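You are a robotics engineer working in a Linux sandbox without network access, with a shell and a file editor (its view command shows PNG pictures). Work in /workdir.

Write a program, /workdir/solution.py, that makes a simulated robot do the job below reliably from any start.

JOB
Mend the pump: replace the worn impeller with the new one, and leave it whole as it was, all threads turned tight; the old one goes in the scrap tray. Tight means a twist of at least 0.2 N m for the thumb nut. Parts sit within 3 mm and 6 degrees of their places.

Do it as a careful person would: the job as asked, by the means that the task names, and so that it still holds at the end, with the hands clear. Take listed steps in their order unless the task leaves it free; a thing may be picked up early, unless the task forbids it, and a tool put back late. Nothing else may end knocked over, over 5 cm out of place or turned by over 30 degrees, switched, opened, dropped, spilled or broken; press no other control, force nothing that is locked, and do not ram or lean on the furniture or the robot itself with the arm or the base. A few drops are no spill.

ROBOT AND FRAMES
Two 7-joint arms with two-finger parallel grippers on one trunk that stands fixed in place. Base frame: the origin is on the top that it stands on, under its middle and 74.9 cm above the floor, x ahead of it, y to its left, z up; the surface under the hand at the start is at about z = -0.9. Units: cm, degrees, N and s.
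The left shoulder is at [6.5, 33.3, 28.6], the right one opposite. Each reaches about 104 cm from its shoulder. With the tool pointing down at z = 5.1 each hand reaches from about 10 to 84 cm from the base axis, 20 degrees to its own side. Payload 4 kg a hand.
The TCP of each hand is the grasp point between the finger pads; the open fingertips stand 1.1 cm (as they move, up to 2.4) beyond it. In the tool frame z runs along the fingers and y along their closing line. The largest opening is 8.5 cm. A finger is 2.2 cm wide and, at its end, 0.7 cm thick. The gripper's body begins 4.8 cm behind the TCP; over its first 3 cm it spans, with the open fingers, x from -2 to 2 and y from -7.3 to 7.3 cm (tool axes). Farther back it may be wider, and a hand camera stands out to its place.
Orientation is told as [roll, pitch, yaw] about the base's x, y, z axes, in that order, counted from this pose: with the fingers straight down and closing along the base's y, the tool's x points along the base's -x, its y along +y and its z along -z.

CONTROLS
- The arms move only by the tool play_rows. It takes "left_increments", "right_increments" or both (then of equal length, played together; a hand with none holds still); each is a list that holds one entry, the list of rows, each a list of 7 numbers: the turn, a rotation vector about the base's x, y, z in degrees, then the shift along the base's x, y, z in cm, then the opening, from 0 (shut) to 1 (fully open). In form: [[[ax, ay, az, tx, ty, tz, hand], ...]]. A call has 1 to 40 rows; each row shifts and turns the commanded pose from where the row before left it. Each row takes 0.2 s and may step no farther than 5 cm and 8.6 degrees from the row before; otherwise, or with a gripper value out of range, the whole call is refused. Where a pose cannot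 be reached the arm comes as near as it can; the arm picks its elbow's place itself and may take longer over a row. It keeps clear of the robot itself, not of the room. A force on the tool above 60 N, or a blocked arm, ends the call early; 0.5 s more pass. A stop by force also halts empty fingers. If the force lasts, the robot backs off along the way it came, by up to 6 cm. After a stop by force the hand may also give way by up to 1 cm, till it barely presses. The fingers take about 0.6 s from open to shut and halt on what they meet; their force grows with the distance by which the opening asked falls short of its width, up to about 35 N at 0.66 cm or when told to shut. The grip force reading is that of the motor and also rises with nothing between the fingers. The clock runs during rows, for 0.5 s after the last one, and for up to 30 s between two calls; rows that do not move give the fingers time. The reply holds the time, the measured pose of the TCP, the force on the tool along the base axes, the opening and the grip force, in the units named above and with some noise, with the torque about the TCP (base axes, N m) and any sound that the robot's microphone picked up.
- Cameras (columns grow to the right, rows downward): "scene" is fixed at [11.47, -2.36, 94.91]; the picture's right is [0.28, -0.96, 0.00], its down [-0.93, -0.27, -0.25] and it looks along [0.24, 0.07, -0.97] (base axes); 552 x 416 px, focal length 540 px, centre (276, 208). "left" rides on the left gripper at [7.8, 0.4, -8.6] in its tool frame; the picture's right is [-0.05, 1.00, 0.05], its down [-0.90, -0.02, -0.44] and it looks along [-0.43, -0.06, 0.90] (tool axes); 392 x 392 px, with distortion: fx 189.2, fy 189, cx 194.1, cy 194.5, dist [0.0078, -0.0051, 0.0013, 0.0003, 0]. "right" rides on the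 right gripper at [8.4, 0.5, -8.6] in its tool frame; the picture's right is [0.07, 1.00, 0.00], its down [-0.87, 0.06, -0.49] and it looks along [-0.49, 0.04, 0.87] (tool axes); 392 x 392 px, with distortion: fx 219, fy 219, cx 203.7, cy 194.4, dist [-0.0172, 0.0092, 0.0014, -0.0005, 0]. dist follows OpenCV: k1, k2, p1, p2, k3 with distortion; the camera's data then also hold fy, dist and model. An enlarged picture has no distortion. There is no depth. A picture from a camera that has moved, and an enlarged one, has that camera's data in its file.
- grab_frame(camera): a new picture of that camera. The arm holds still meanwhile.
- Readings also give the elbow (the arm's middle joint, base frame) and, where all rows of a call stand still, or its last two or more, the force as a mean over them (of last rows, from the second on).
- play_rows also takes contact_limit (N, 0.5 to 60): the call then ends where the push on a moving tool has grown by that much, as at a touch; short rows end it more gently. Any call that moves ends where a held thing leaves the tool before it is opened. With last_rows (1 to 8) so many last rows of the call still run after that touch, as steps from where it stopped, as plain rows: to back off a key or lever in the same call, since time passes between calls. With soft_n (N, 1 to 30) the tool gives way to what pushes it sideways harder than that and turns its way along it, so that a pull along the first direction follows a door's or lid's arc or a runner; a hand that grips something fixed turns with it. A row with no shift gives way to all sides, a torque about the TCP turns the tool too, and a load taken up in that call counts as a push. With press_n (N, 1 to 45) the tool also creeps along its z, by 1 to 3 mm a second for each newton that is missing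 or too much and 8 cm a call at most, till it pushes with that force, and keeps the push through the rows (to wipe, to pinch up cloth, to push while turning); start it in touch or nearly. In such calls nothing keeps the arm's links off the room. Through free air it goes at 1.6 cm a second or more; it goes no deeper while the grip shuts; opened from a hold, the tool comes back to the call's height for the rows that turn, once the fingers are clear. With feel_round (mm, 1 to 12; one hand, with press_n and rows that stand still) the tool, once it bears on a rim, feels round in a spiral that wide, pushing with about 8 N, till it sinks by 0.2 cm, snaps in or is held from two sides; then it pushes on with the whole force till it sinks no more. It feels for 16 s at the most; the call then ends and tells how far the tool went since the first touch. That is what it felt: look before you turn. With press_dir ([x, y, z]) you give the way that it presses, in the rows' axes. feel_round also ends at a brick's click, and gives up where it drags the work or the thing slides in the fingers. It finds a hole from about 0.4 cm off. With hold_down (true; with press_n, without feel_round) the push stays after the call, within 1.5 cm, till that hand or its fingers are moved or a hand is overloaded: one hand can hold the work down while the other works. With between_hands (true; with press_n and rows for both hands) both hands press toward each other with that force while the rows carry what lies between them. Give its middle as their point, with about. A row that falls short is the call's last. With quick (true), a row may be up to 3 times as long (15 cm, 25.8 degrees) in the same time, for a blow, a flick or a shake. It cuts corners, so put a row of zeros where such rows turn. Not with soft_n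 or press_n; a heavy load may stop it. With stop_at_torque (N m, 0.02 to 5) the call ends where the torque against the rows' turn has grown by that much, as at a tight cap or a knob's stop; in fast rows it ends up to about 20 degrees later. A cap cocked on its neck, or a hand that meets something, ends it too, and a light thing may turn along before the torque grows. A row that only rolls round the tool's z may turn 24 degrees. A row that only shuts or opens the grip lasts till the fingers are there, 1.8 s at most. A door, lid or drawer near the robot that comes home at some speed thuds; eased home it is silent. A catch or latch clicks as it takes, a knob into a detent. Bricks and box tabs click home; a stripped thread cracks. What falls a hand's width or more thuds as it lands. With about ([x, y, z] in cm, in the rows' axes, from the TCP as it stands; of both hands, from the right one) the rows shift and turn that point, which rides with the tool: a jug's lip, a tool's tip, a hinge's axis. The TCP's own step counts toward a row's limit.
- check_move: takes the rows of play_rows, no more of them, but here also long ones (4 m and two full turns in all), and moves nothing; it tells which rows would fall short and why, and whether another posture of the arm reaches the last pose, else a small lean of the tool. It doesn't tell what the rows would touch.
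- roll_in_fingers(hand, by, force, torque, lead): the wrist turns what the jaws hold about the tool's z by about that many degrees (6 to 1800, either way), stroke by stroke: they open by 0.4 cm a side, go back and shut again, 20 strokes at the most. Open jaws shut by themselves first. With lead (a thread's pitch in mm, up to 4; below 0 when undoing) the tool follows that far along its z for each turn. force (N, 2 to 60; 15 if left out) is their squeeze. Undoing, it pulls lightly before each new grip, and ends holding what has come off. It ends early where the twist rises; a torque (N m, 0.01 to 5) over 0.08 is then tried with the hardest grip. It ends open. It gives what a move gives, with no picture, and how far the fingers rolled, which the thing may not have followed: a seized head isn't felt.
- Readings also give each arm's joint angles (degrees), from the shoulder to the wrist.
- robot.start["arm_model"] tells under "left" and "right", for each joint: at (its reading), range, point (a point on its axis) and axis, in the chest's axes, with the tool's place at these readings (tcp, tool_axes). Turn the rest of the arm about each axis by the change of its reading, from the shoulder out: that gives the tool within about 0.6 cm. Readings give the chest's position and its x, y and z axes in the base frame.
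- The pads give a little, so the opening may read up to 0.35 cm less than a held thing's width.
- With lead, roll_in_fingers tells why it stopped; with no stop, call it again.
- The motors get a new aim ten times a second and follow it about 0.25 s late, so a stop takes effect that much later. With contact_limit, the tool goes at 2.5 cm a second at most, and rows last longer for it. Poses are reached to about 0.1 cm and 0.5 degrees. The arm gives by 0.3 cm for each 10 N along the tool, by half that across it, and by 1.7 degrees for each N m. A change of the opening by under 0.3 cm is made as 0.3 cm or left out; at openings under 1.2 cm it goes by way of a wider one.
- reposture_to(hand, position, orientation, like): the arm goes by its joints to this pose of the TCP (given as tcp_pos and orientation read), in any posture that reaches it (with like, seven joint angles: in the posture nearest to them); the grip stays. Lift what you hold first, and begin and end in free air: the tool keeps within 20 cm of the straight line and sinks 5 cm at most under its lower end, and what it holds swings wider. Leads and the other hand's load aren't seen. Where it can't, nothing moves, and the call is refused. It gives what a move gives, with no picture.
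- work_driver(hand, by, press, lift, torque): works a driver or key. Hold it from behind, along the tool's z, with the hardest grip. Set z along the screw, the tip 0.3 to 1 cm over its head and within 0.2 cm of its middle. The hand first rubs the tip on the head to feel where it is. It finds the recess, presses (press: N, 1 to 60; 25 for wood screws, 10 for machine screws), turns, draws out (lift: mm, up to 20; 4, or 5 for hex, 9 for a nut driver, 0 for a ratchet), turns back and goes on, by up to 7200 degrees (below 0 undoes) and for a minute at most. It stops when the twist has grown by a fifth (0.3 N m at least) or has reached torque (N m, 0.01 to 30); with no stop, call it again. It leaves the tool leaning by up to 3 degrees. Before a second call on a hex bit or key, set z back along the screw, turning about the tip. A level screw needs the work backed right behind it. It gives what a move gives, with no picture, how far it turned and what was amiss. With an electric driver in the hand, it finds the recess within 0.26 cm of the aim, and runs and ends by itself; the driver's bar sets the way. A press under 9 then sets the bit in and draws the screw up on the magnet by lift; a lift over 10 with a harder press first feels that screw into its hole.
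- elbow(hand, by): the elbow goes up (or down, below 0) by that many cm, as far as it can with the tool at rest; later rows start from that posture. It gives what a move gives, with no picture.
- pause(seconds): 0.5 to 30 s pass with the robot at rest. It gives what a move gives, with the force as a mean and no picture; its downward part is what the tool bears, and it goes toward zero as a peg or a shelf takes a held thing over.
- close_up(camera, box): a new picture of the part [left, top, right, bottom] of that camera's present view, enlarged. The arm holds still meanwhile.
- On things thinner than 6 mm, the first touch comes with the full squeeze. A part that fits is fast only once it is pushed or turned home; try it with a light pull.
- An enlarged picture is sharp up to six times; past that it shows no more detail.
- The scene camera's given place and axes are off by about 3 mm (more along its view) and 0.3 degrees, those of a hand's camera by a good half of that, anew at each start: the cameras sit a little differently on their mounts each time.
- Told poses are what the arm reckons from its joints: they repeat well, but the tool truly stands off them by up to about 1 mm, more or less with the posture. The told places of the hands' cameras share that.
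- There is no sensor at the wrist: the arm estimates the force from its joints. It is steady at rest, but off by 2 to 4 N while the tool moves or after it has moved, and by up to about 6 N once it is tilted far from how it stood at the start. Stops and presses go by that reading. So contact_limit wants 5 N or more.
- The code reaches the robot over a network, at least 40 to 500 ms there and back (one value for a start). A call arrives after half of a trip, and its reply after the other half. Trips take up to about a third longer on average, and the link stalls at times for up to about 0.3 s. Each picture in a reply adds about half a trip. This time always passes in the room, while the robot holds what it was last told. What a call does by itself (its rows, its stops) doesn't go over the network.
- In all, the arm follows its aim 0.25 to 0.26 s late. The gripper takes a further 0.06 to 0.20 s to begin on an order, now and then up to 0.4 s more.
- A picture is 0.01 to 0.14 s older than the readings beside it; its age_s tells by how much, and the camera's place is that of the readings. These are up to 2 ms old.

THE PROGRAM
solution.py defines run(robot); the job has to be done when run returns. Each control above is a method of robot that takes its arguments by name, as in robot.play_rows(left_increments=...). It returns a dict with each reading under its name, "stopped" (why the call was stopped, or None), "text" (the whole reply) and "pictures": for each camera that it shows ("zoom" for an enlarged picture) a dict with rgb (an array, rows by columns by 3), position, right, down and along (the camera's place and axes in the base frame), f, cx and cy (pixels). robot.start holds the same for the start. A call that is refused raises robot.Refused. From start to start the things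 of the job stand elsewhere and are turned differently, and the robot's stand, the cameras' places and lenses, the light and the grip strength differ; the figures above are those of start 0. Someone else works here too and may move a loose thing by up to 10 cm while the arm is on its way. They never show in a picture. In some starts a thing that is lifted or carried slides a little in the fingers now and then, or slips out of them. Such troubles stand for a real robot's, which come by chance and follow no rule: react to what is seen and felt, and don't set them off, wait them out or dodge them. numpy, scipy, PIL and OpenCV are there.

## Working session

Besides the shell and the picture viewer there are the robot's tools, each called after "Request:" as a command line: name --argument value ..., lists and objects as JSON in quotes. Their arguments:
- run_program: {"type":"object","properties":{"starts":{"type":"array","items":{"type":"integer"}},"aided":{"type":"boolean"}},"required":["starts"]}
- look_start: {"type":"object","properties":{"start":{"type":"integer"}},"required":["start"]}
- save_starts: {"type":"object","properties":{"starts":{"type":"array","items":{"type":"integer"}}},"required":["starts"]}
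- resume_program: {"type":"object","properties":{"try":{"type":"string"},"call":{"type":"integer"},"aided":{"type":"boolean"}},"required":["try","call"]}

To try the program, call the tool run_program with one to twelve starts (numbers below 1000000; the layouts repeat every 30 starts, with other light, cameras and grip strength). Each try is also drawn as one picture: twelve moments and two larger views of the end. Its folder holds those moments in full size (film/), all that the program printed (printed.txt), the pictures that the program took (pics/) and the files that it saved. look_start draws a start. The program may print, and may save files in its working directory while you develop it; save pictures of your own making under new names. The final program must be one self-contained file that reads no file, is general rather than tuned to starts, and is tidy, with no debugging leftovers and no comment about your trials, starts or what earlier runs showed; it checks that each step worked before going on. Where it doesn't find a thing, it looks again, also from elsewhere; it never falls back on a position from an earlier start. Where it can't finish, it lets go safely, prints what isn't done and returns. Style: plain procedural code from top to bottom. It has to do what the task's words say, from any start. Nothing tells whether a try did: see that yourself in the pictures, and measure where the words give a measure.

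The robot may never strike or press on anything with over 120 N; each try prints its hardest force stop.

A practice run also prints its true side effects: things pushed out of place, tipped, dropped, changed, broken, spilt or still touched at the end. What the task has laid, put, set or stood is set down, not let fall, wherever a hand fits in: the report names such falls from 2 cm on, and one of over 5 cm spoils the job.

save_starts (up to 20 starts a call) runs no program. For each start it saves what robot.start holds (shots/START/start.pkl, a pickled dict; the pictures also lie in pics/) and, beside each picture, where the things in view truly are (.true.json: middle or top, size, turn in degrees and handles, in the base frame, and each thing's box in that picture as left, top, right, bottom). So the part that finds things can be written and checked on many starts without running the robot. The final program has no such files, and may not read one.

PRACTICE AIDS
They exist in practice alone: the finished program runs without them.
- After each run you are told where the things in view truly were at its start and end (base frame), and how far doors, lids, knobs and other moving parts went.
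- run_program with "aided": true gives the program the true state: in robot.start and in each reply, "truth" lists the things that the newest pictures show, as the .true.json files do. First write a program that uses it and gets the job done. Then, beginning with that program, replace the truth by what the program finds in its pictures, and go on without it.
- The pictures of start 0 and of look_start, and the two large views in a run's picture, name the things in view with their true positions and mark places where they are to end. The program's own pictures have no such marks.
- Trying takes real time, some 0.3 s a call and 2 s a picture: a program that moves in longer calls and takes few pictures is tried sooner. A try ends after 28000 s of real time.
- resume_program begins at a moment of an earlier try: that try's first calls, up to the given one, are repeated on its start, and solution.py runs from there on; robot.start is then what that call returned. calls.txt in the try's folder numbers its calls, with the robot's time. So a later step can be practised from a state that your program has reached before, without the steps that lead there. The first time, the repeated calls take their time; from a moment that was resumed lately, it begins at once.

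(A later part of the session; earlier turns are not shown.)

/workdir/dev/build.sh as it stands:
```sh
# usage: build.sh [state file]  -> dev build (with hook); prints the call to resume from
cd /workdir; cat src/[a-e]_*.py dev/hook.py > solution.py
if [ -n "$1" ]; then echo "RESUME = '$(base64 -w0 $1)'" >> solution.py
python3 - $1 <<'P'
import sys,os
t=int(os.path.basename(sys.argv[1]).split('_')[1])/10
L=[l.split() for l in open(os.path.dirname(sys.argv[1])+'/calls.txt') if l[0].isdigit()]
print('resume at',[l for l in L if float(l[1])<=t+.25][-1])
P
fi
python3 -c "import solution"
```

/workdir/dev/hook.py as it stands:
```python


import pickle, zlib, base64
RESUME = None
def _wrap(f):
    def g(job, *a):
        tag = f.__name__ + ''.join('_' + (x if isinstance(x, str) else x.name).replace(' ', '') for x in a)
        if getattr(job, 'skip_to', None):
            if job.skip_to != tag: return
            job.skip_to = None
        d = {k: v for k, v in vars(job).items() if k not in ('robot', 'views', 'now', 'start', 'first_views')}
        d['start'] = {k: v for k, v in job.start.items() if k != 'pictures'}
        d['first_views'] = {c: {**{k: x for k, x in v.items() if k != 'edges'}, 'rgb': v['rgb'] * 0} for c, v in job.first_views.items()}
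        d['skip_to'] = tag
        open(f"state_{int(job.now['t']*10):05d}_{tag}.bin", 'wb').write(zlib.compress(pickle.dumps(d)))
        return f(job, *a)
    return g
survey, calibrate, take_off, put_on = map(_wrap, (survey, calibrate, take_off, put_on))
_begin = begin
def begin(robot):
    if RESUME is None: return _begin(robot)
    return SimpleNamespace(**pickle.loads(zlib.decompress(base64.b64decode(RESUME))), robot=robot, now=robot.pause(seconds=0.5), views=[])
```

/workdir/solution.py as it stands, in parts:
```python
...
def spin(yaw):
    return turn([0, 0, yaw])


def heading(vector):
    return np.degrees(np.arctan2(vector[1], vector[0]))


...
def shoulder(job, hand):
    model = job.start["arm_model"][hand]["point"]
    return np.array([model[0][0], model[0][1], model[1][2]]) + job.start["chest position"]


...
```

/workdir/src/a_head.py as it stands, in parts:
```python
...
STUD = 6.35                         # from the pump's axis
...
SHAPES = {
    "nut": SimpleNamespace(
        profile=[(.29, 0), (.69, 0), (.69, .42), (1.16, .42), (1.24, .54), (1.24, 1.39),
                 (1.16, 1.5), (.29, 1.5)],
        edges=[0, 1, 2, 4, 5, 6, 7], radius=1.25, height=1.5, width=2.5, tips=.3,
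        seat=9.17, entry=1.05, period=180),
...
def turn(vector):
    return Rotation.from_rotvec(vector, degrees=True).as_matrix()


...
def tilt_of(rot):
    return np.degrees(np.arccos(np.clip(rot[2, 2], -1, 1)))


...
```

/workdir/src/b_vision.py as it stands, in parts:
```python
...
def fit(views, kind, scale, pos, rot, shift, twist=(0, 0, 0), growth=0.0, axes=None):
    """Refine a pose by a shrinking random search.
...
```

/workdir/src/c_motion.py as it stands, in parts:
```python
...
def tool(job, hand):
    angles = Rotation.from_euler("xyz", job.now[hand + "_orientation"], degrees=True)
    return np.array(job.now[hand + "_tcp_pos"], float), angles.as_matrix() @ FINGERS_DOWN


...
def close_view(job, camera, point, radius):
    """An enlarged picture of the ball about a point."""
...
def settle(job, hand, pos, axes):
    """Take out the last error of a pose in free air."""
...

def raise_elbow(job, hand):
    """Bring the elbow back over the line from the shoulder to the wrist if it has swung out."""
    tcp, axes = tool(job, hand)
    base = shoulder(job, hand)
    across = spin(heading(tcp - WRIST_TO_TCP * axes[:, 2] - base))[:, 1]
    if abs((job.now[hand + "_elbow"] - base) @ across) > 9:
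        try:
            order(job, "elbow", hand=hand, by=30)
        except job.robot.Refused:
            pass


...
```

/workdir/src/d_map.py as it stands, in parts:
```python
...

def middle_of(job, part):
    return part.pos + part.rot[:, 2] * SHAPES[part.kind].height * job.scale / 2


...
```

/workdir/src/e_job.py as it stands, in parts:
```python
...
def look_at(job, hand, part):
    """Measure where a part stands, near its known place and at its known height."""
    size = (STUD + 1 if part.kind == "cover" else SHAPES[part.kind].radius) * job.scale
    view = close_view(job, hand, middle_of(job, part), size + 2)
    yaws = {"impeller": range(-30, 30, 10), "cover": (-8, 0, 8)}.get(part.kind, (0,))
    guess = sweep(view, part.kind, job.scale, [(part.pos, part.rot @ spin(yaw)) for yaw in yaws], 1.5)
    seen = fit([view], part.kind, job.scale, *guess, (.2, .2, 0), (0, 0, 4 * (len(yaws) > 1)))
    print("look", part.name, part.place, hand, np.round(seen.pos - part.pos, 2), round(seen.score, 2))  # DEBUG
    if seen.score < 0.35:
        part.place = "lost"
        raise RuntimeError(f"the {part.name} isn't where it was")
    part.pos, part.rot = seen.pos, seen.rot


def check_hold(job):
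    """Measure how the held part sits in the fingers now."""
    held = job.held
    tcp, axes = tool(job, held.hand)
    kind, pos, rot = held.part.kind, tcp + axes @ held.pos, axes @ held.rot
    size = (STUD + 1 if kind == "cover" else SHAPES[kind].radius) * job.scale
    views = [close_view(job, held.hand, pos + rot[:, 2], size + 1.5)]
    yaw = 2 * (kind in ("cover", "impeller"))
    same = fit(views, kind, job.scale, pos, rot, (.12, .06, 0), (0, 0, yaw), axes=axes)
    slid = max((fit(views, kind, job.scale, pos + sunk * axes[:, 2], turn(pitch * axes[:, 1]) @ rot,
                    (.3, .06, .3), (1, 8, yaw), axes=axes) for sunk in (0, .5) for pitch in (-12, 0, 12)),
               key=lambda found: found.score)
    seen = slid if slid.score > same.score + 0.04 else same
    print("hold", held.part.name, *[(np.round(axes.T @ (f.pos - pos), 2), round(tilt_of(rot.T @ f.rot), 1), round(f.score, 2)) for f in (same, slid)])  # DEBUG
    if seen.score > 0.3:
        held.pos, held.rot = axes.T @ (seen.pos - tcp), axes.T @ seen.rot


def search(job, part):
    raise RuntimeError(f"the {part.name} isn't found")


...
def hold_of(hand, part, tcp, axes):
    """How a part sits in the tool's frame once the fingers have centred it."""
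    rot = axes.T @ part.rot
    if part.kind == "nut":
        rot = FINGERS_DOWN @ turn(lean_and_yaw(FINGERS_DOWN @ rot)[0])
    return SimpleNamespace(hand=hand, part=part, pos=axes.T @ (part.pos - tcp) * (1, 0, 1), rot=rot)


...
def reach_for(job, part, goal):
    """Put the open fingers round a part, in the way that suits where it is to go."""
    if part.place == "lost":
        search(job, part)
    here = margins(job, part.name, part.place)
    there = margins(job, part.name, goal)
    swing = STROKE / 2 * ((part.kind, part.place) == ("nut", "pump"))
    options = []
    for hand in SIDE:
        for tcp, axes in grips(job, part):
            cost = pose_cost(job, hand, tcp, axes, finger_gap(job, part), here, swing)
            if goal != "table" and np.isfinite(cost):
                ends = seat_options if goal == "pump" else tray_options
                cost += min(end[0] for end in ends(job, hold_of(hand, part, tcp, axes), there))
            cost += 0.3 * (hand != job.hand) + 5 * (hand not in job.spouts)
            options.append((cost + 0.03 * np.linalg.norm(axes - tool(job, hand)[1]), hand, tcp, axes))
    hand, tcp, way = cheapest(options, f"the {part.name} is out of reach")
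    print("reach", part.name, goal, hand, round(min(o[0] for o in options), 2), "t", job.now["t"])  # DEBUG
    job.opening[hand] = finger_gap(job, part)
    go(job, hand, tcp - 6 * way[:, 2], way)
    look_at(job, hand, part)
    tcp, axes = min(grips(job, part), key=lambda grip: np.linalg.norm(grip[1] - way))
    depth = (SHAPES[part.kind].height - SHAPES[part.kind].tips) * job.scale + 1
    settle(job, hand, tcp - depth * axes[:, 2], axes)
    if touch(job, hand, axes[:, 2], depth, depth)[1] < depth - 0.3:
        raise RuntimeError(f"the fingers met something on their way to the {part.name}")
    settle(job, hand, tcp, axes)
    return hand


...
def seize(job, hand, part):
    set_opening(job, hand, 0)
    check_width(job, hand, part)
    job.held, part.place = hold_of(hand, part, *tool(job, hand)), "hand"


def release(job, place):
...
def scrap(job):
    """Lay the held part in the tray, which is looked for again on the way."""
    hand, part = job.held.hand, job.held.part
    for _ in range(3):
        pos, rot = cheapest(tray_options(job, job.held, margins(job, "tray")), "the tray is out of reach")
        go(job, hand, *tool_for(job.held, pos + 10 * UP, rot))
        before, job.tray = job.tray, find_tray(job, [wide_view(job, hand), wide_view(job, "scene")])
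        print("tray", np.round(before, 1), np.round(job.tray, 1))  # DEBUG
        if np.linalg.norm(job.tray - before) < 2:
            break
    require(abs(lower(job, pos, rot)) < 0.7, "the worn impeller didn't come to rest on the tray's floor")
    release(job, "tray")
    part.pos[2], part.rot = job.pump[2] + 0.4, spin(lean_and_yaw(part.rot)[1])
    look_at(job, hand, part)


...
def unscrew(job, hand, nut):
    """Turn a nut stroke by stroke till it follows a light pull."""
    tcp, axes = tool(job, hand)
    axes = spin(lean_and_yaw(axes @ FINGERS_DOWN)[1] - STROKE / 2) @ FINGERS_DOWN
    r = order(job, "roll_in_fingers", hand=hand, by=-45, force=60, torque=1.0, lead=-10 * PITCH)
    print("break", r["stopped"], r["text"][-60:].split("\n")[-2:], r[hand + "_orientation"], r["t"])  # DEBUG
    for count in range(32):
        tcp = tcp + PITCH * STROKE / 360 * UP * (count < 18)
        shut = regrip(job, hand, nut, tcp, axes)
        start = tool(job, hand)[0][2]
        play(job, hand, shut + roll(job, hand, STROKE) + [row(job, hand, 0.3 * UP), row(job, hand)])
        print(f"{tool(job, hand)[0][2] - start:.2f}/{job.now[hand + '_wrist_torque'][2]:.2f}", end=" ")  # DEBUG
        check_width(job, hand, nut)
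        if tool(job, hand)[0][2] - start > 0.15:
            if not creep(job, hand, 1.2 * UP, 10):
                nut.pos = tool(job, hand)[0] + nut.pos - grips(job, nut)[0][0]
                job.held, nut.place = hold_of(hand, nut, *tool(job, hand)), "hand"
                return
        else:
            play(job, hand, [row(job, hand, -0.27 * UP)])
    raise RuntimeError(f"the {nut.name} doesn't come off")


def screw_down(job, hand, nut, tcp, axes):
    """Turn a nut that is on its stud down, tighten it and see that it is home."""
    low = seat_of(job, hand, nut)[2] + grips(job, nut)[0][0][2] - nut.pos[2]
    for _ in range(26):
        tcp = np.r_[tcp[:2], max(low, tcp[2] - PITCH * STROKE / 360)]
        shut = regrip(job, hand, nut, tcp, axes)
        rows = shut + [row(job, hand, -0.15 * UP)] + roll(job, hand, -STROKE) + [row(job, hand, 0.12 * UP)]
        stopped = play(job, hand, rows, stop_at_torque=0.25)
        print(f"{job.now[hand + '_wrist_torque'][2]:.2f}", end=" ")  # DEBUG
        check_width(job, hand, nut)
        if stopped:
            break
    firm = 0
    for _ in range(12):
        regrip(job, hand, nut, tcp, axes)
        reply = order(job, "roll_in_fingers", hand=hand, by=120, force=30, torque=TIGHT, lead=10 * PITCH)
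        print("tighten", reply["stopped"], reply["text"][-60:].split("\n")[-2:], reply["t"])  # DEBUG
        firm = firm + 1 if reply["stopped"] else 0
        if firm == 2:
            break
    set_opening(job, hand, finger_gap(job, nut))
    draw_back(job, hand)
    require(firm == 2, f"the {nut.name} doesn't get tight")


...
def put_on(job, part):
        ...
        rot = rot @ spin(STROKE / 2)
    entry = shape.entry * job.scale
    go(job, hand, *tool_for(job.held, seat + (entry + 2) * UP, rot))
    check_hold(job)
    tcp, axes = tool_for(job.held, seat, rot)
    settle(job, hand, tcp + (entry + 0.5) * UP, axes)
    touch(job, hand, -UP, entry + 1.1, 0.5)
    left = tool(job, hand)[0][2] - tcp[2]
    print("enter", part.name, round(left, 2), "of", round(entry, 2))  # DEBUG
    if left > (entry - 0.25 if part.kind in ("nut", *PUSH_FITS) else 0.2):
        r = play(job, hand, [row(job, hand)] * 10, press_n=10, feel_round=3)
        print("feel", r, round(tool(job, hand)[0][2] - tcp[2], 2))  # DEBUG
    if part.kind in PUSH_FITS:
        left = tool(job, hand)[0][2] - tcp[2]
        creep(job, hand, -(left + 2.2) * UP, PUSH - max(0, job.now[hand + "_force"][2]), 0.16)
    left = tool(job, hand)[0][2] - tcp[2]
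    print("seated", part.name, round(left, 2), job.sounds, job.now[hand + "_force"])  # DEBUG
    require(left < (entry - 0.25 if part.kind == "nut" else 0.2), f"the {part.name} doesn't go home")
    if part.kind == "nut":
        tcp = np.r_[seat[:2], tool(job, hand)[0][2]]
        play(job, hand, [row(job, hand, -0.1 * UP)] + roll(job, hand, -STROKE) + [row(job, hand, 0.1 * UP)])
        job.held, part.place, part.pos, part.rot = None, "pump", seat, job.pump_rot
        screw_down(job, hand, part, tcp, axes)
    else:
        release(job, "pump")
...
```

```bash
cd /workdir; sed -e 's/np.float64//g; s/array//g' runs/018_start0/printed.txt | head -60; ls runs/018_start0
```

```text
cal left [33.105  5.699  7.891 -0.142  0.184  1.013] [0.021] [-0.7 -0.6 -0.5 -0.5] 0.85
cal [-0.142  0.184  0.051] [33.105  5.699 -0.906] 1.0054 -98.2
cal right [33.107  5.781  7.483  0.29   0.174  1.   ] [0.07] [ 0.1 -0.2  0.   0.1] 0.73
cal [ 0.29   0.174 -0.295] [33.107  5.781 -0.969] 1.0058 -98.1
reach first nut table right 0.14 t 81.8
look first nut pump right [-0.01  0.01  0.  ] 0.85
break None ['fingers rolled: -45.0', 'strokes: 1'] [0.2, -0.3, -53.1] 97.7
0.05/0.06 0.03/-0.05 0.07/-0.07 0.06/-0.04 0.07/-0.01 0.04/-0.11 0.04/-0.08 0.07/-0.07 0.05/-0.12 0.06/-0.09 0.04/-0.08 0.03/-0.12 0.02/-0.07 0.05/-0.08 0.31/-0.19 hold first nut (([-0.13,  0.  ,  0.  ]), (0.0), (0.86)) (([-0.05,  0.  , -0.11]), (0.2), (0.95))
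look first nut table right [ 0.02 -0.02  0.  ] 0.91
reach second nut table right 0.13 t 227.5
look second nut pump right [-0.04 -0.04  0.  ] 0.76
break None ['fingers rolled: -45.0', 'strokes: 1'] [0.1, 0.1, -53.2] 245.5
0.03/-0.03 0.04/0.00 0.04/-0.09 0.07/0.05 0.05/-0.11 0.08/-0.07 0.06/-0.01 0.05/-0.14 0.05/-0.02 0.05/0.01 0.06/-0.06 0.05/-0.11 0.02/0.01 0.02/-0.02 0.29/-0.10 hold second nut (([-0.2,  0. ,  0. ]), (0.0), (0.92)) (([-0.16,  0.01, -0.04]), (0.2), (0.94))
look second nut table right [-0.01  0.02  0.  ] 0.95
reach cover table right 0.04 t 393.3
look cover pump right [ 0.04  0.06 -0.  ] 0.91
hold cover (([-0.05,  0.04, -0.  ]), (0.0), (0.92)) (([-0.03,  0.05, -0.05]), (0.1), (0.95))
look cover table right [-0.01  0.02  0.  ] 1.09
reach ring table right 0.0 t 423.2
look ring pump right [-0.05  0.01  0.  ] 0.92
hold ring (([-0.01,  0.04,  0.  ]), (0.0), (0.65)) (([ 0.01,  0.04, -0.05]), (0.3), (0.69))
look ring table right [-0.02 -0.    0.  ] 0.85
reach cap table right 0.0 t 448.8
look cap pump right [-0.    0.04  0.  ] 1.07
hold cap (([-0.04,  0.01,  0.  ]), (0.0), (0.94)) (([ 0.02,  0.01, -0.1 ]), (0.6), (1.07))
look cap table right [-0.12 -0.07  0.  ] 1.15
reach worn impeller tray right 0.01 t 476.9
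look worn impeller pump right [-0.03  0.02  0.  ] 0.69
tray [ 38.3 -11.3] [ 37.7 -10.2]
hold worn impeller (([-0.04,  0.  ,  0.  ]), (0.0), (0.78)) (([-0.01, -0.  , -0.09]), (1.1), (0.88))
look worn impeller tray right [-0.03 -0.05  0.  ] 1.02
reach new impeller pump right 3.55 t 506.9
look new impeller table right [-0.11  0.05  0.  ] 1.0
hold new impeller (([-0.05, -0.01, -0.  ]), (0.0), (0.82)) (([-0.01, -0.  , -0.12]), (1.7), (0.91))
enter new impeller 2.85 of 3.17
seated new impeller 0.14 pop [-1.0, -1.2, 2.0]
look new impeller pump right [-0.05  0.    0.  ] 0.79
reach cap pump right 0.43 t 531.9
look cap table right [-0.01 -0.02  0.  ] 1.16
hold cap (([-0.03,  0.01,  0.  ]), (0.0), (0.84)) (([ 0.11,  0.04, -0.23]), (1.1), (1.04))
enter cap 0.34 of 0.85
seated cap -0.52 popsnap [-2.4, -6.6, 33.8]
look cap pump right [-0.03  0.02  0.  ] 0.99
reach ring pump right 0.01 t 557.9
look ring table right [0.03 0.   0.  ] 0.86
hold ring (([-0.02,  0.04, -0.  ]), (0.0), (0.64)) (([ 0.02,  0.04, -0.08]), (0.2), (0.7))
enter ring 0.08 of 0.65
seated ring 0.08 popsnap [0.1, 0.0, -0.7]
look ring pump right [-0.1   0.01  0.  ] 0.92
reach cover pump right 0.19 t 578.6
look cover table right [ 0.01 -0.    0.  ] 1.1
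hold cover (([ 0.01, -0.01, -0.  ]), (0.0), (0.8)) (([ 0.02,  0.01, -0.03]), (0.2), (0.81))
enter cover -0.04 of 1.56
seated cover -0.04 popsnap [0.0, -0.1, 1.1]
look cover pump right [ 0.07  0.05 -0.  ] 0.9
reach second nut pump right 0.1 t 603.3
look second nut table right [-0.02 -0.02  0.  ] 0.92
hold second nut (([-0.03, -0.04, -0.  ]), (0.0), (0.94)) (([-0.03, -0.04, -0.01]), (0.2), (0.94))
enter second nut 1.11 of 1.06
feel stopped in row 10 (right hand): it sank and bears again, or is held from two sides; the commanded pose is now the measured one 0.47
calls.txt
film
film.png
pics
printed.txt
solution.py
state_00000_survey.bin
state_00217_calibrate_left.bin
state_00489_calibrate_right.bin
state_00818_take_off_firstnut.bin
state_02275_take_off_secondnut.bin
state_03933_take_off_cover.bin
state_04232_take_off_ring.bin
state_04488_take_off_cap.bin
state_04769_take_off_wornimpeller.bin
state_05069_put_on_newimpeller.bin
state_05319_put_on_cap.bin
state_05579_put_on_ring.bin
state_05786_put_on_cover.bin
state_06033_put_on_secondnut.bin
state_07838_put_on_firstnut.bin
```

View /workdir/runs/018_start0/film.png

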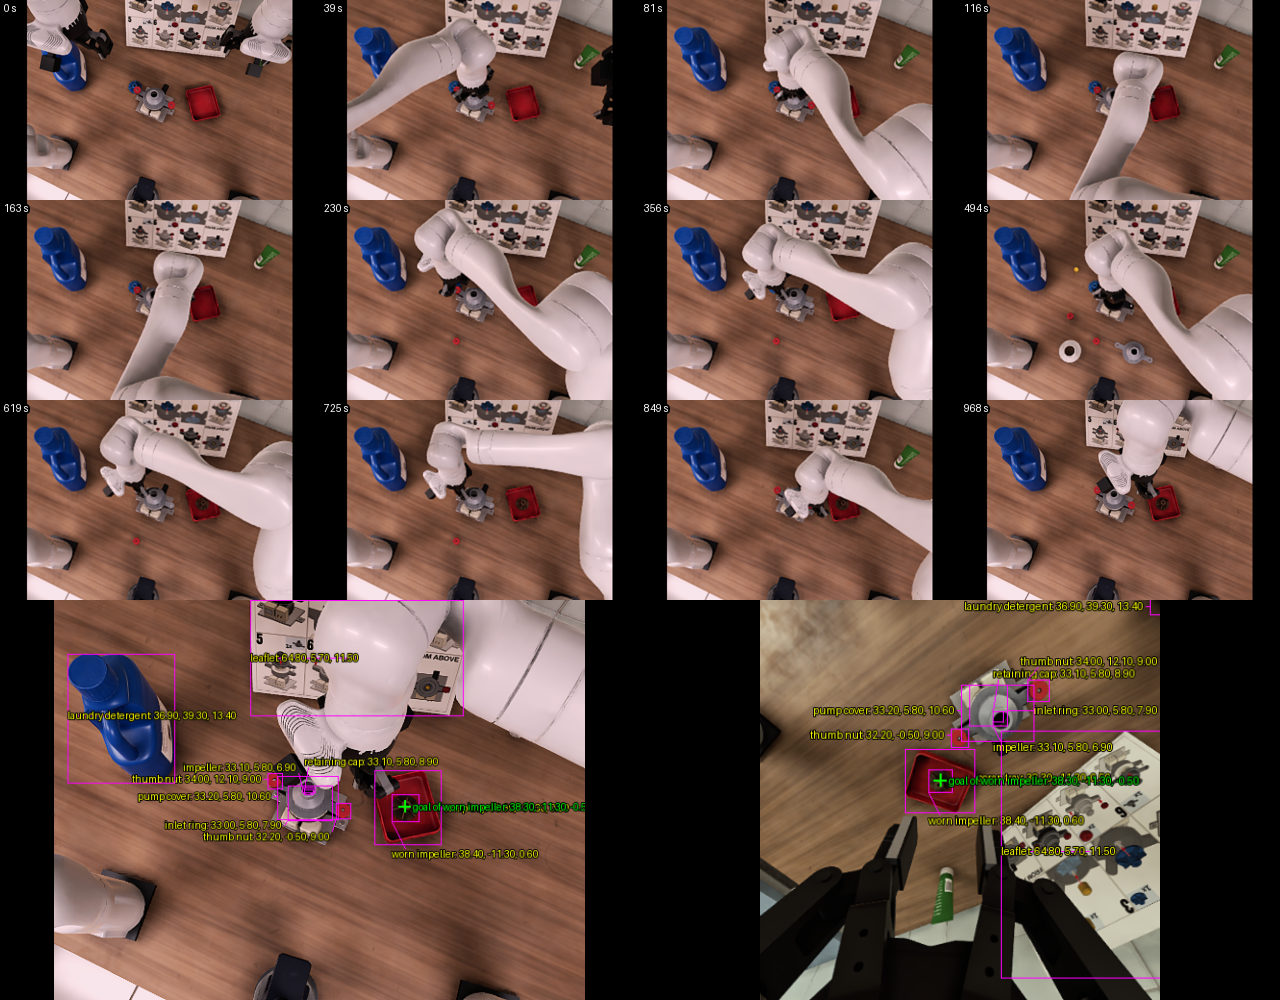

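```bash
cd /workdir; cp solution.py dev/sol_018.py; sh dev/build.sh runs/018_start0/state_07838*; cat >> solution.py <<'E'
_regrip=regrip
def regrip(job,hand,nut,tcp,axes):
    r=job.robot.grab_frame(camera=hand)
    y=[t for t in r['truth'] if t['name']=='thumb nut' and np.linalg.norm(np.array(t['centre'][:2])-tcp[:2])<1]
    base=shoulder(job,hand); across=spin(heading(tcp-base))[:,1]
    print([(t['yaw'],t['centre'][2]) for t in y], 'el %.0f'%((job.now[hand+'_elbow']-base)@across), job.now.get('fingers rolled'),job.now.get('strokes'),job.now.get('heard'))
    return _regrip(job,hand,nut,tcp,axes)
E
```

```text
resume at ['448', '783.8', 's', 'close_up']
```

Request:
resume_program --try "018_start0" --call 448 --aided true

```text
start 0: the program ran to its end; ended at 970 s after 95 calls; force stops 0; side effects: none; picture: runs/019_start0/film.png
truly, at the start (base frame, cm): impeller middle [37.4, 15.0, 0.2], turned 132.0 degrees; inlet ring middle [33.1, 5.8, 7.9], turned -98.0 degrees; pump cover middle [33.1, 5.8, 10.6], turned -98.0 degrees; retaining cap middle [33.1, 5.8, 8.9], turned -98.0 degrees; thumb nut middle [34.0, 12.1, 9.1], turned -164.0 degrees; thumb nut middle [32.2, -0.5, 9.1], turned -168.0 degrees; worn impeller middle [33.1, 5.8, 6.9], turned -98.0 degrees; scrap top [38.2, -11.3, -0.5], turned 29.0 degrees; linen spray can middle [53.9, -27.0, 8.9], turned -127.0 degrees; scrap tray middle [38.2, -11.3, 0.5], turned 29.0 degrees; laundry detergent middle [36.9, 39.3, 13.4], turned -154.0 degrees; leaflet middle [64.8, 5.7, 11.5], turned -81.0 degrees
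truly, at the end (base frame, cm): impeller middle [33.1, 5.8, 6.9], turned 141.0 degrees; inlet ring middle [33.0, 5.8, 7.9], turned -98.0 degrees; pump cover middle [33.2, 5.8, 10.6], turned -98.0 degrees; retaining cap middle [33.1, 5.8, 8.9], turned -98.0 degrees; thumb nut middle [34.0, 12.1, 9.0], turned 22.0 degrees; thumb nut middle [32.2, -0.5, 9.0], turned -28.0 degrees; worn impeller middle [38.4, -11.3, 0.6], turned -60.0 degrees; scrap top [38.3, -11.3, -0.5], turned 29.0 degrees; scrap tray middle [38.3, -11.3, 0.5], turned 29.0 degrees; laundry detergent middle [36.9, 39.3, 13.4], turned -154.0 degrees; leaflet middle [64.8, 5.7, 11.5], turned -81.0 degrees; linen spray can middle [53.9, -27.0, 8.9], turned -127.0 degrees
reach first nut pump right 0.17 t 785.0
look first nut table right [-0. -0.  0.] 0.91
hold first nut (array([-0.01, -0.05,  0.  ]), np.float64(0.0), np.float64(0.83)) (array([-0.05, -0.07,  0.05]), np.float64(0.6), np.float64(0.85))
enter first nut 1.1 of 1.06
feel  0.38
seated first nut 0.38 popsnap [-0.5, -0.6, 8.9]
[(125.0, 9.5)] el 22 None None None
-0.12 [(6.0, 9.5)] el 18 None None None
-0.08 [(-113.0, 9.4)] el 18 None None None
-0.12 [(127.0, 9.4)] el 17 None None None
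-0.08 [(7.0, 9.4)] el 17 None None None
-0.03 [(-113.0, 9.3)] el 16 None None None
-0.06 [(127.0, 9.3)] el 15 None None None
-0.13 [(7.0, 9.3)] el 15 None None None
-0.01 [(-113.0, 9.2)] el 14 None None None
-0.01 [(127.0, 9.2)] el 14 None None None
-0.04 [(7.0, 9.2)] el 13 None None None
-0.07 [(-113.0, 9.1)] el 13 None None None
-0.09 [(127.0, 9.1)] el 12 None None None
-0.09 [(6.0, 9.1)] el 12 None None None
0.00 [(-113.0, 9.1)] el 8 None None None
0.04 [(126.0, 9.0)] el 8 None None None
-0.12 [(7.0, 9.0)] el 7 None None None
-0.43 [(0.0, 9.0)] el -16 None None None
tighten the twist at the wrist rose to the torque asked for ['stopped: the twist at the wrist rose to the torque asked for'] 947.9
[(-16.0, 9.0)] el -14 17.0 2 None
tighten the twist at the wrist rose to the torque asked for ['stopped: the twist at the wrist rose to the torque asked for'] 964.2
look first nut pump right [0.   0.02 0.  ] 0.92
The pump is mended.
```

```bash
cd /workdir; python3 - <<'E'
s=open('src/c_motion.py').read()
s=s.replace("def raise_elbow(job, hand):","def raise_elbow(job, hand, slack=7):").replace("@ across) > 9:","@ across) > slack:")
open('src/c_motion.py','w').write(s)
s=open('src/e_job.py').read()
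a=s.index('def check_hold'); b=s.index('def search')
s=s[:a]+'''def held_view(job):
    """A picture of the held part, and its pose as far as that is known."""
    held = job.held
    tcp, axes = tool(job, held.hand)
    pos, rot = tcp + axes @ held.pos, axes @ held.rot
    return close_view(job, held.hand, pos + rot[:, 2], size_of(job, held.part) + 1.5), pos, rot


def learn_hold(job):
    """Note how large a part looks in the fingers, so that a slide can be told later."""
    view, pos, rot = held_view(job)
    seen = fit([view], job.held.part.kind, job.scale, pos, rot, (.12, .06, 0), (0, 0, 1), .02, view["tool"][1])
    dbg("learn", view["tool"][1].T @ (seen.pos - pos), seen.scale / job.scale, seen.score)  # DEBUG
    job.held.scale = seen.scale if seen.score > 0.4 else job.scale


def check_hold(job):
    """Measure how the held part sits in the fingers now."""
    held, kind = job.held, job.held.part.kind
    view, pos, rot = held_view(job)
    tcp, axes, _ = view["tool"]
    yaw = 2 * (kind in ("cover", "impeller"))
    same = fit([view], kind, held.scale, pos, rot, (.12, .06, 0), (0, 0, yaw), axes=axes)
    slid = max((fit([view], kind, held.scale, pos + sunk * axes[:, 2], turn(pitch * axes[:, 1]) @ rot,
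                    (.3, .06, .3), (1, 8, yaw), axes=axes) for sunk in (0, .5) for pitch in (-12, 0, 12)),
               key=lambda found: found.score)
    seen = slid if slid.score > same.score + 0.05 else same
    dbg("hold", axes.T @ (same.pos - pos), same.score, "|", axes.T @ (slid.pos - pos), tilt_of(rot.T @ slid.rot), slid.score, "SLID" * (seen is slid))  # DEBUG
    if seen.score > 0.3:
        held.pos, held.rot = axes.T @ (seen.pos - tcp), axes.T @ seen.rot


'''+s[b:]
s=s.replace('''    size = (STUD + 1 if part.kind == "cover" else SHAPES[part.kind].radius) * job.scale
    view = close_view(job, hand, middle_of(job, part), size + 2)''','''    view = close_view(job, hand, middle_of(job, part), size_of(job, part) + 2)''')
s=s.replace('''    size = (STUD + 1 if part.kind == "cover" else SHAPES[part.kind].radius) * job.scale
''','''    size = size_of(job, part)
''')
s=s.replace('''hold_of(hand, part, *tool(job, hand)), "hand"
''','''hold_of(hand, part, *tool(job, hand)), "hand"
    learn_hold(job)
''').replace('''hold_of(hand, nut, *tool(job, hand)), "hand"
''','''hold_of(hand, nut, *tool(job, hand)), "hand"
                learn_hold(job)
''')
s=s.replace('''    settle(job, hand, tcp, axes)
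    job.opening[hand] = 0
''','''    raise_elbow(job, hand, 20)
    settle(job, hand, tcp, axes)
    job.opening[hand] = 0
''')
s=s.replace('print("look", part.name, part.place, hand, np.round(seen.pos - part.pos, 2), round(seen.score, 2))','dbg("look", part.place, (seen.pos - part.pos)[:2], seen.score)')
s=s.replace('print("reach", part.name, goal, hand, round(min(o[0] for o in options), 2), "t", job.now["t"])','dbg("\\n" + part.name, ">", goal, hand, min(o[0] for o in options), "t", int(job.now["t"]))')
s=s.replace('''print("tighten", reply["stopped"], reply["text"][-60:].split("\\n")[-2:], reply["t"])''','''dbg("tighten", str(reply["stopped"])[:12], reply.get("fingers rolled"))''')
s=s.replace('''print("break", r["stopped"], r["text"][-60:].split("\\n")[-2:], r[hand + "_orientation"], r["t"])''','''dbg("break", r["stopped"], r.get("fingers rolled"))''')
s=s.replace('print("enter", part.name,','dbg("enter",').replace('print("feel", r,','dbg("feel", r[30:60],').replace('print("seated", part.name,','dbg("seated",').replace('print("tray"','dbg("tray"')
open('src/e_job.py','w').write(s)
s=open('src/d_map.py').read()
s=s.replace('''def middle_of(''','''def size_of(job, part):
    return (STUD + 1 if part.kind == "cover" else SHAPES[part.kind].radius) * job.scale


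def middle_of(''')
open('src/d_map.py','w').write(s)
E
cat >> dev/hook.py <<'E'
import builtins
_log = open('log.txt', 'w')
def print(*a, **k):
    builtins.print(*a, **k, file=_log, flush=True)
    if a and str(a[0]).startswith(('Trying', 'Not done', 'The pump')): builtins.print(' '.join(map(str, a))[:130])
def dbg(*a):
    f = lambda x: '%.2f' % x if isinstance(x, (float, np.floating)) else '(' + ' '.join('%.2f' % y for y in np.ravel(x)) + ')' if isinstance(x, (np.ndarray, list)) else str(x)
    print(*map(f, a), end='; ')
E
sh dev/build.sh
```

```text
(no output)
```

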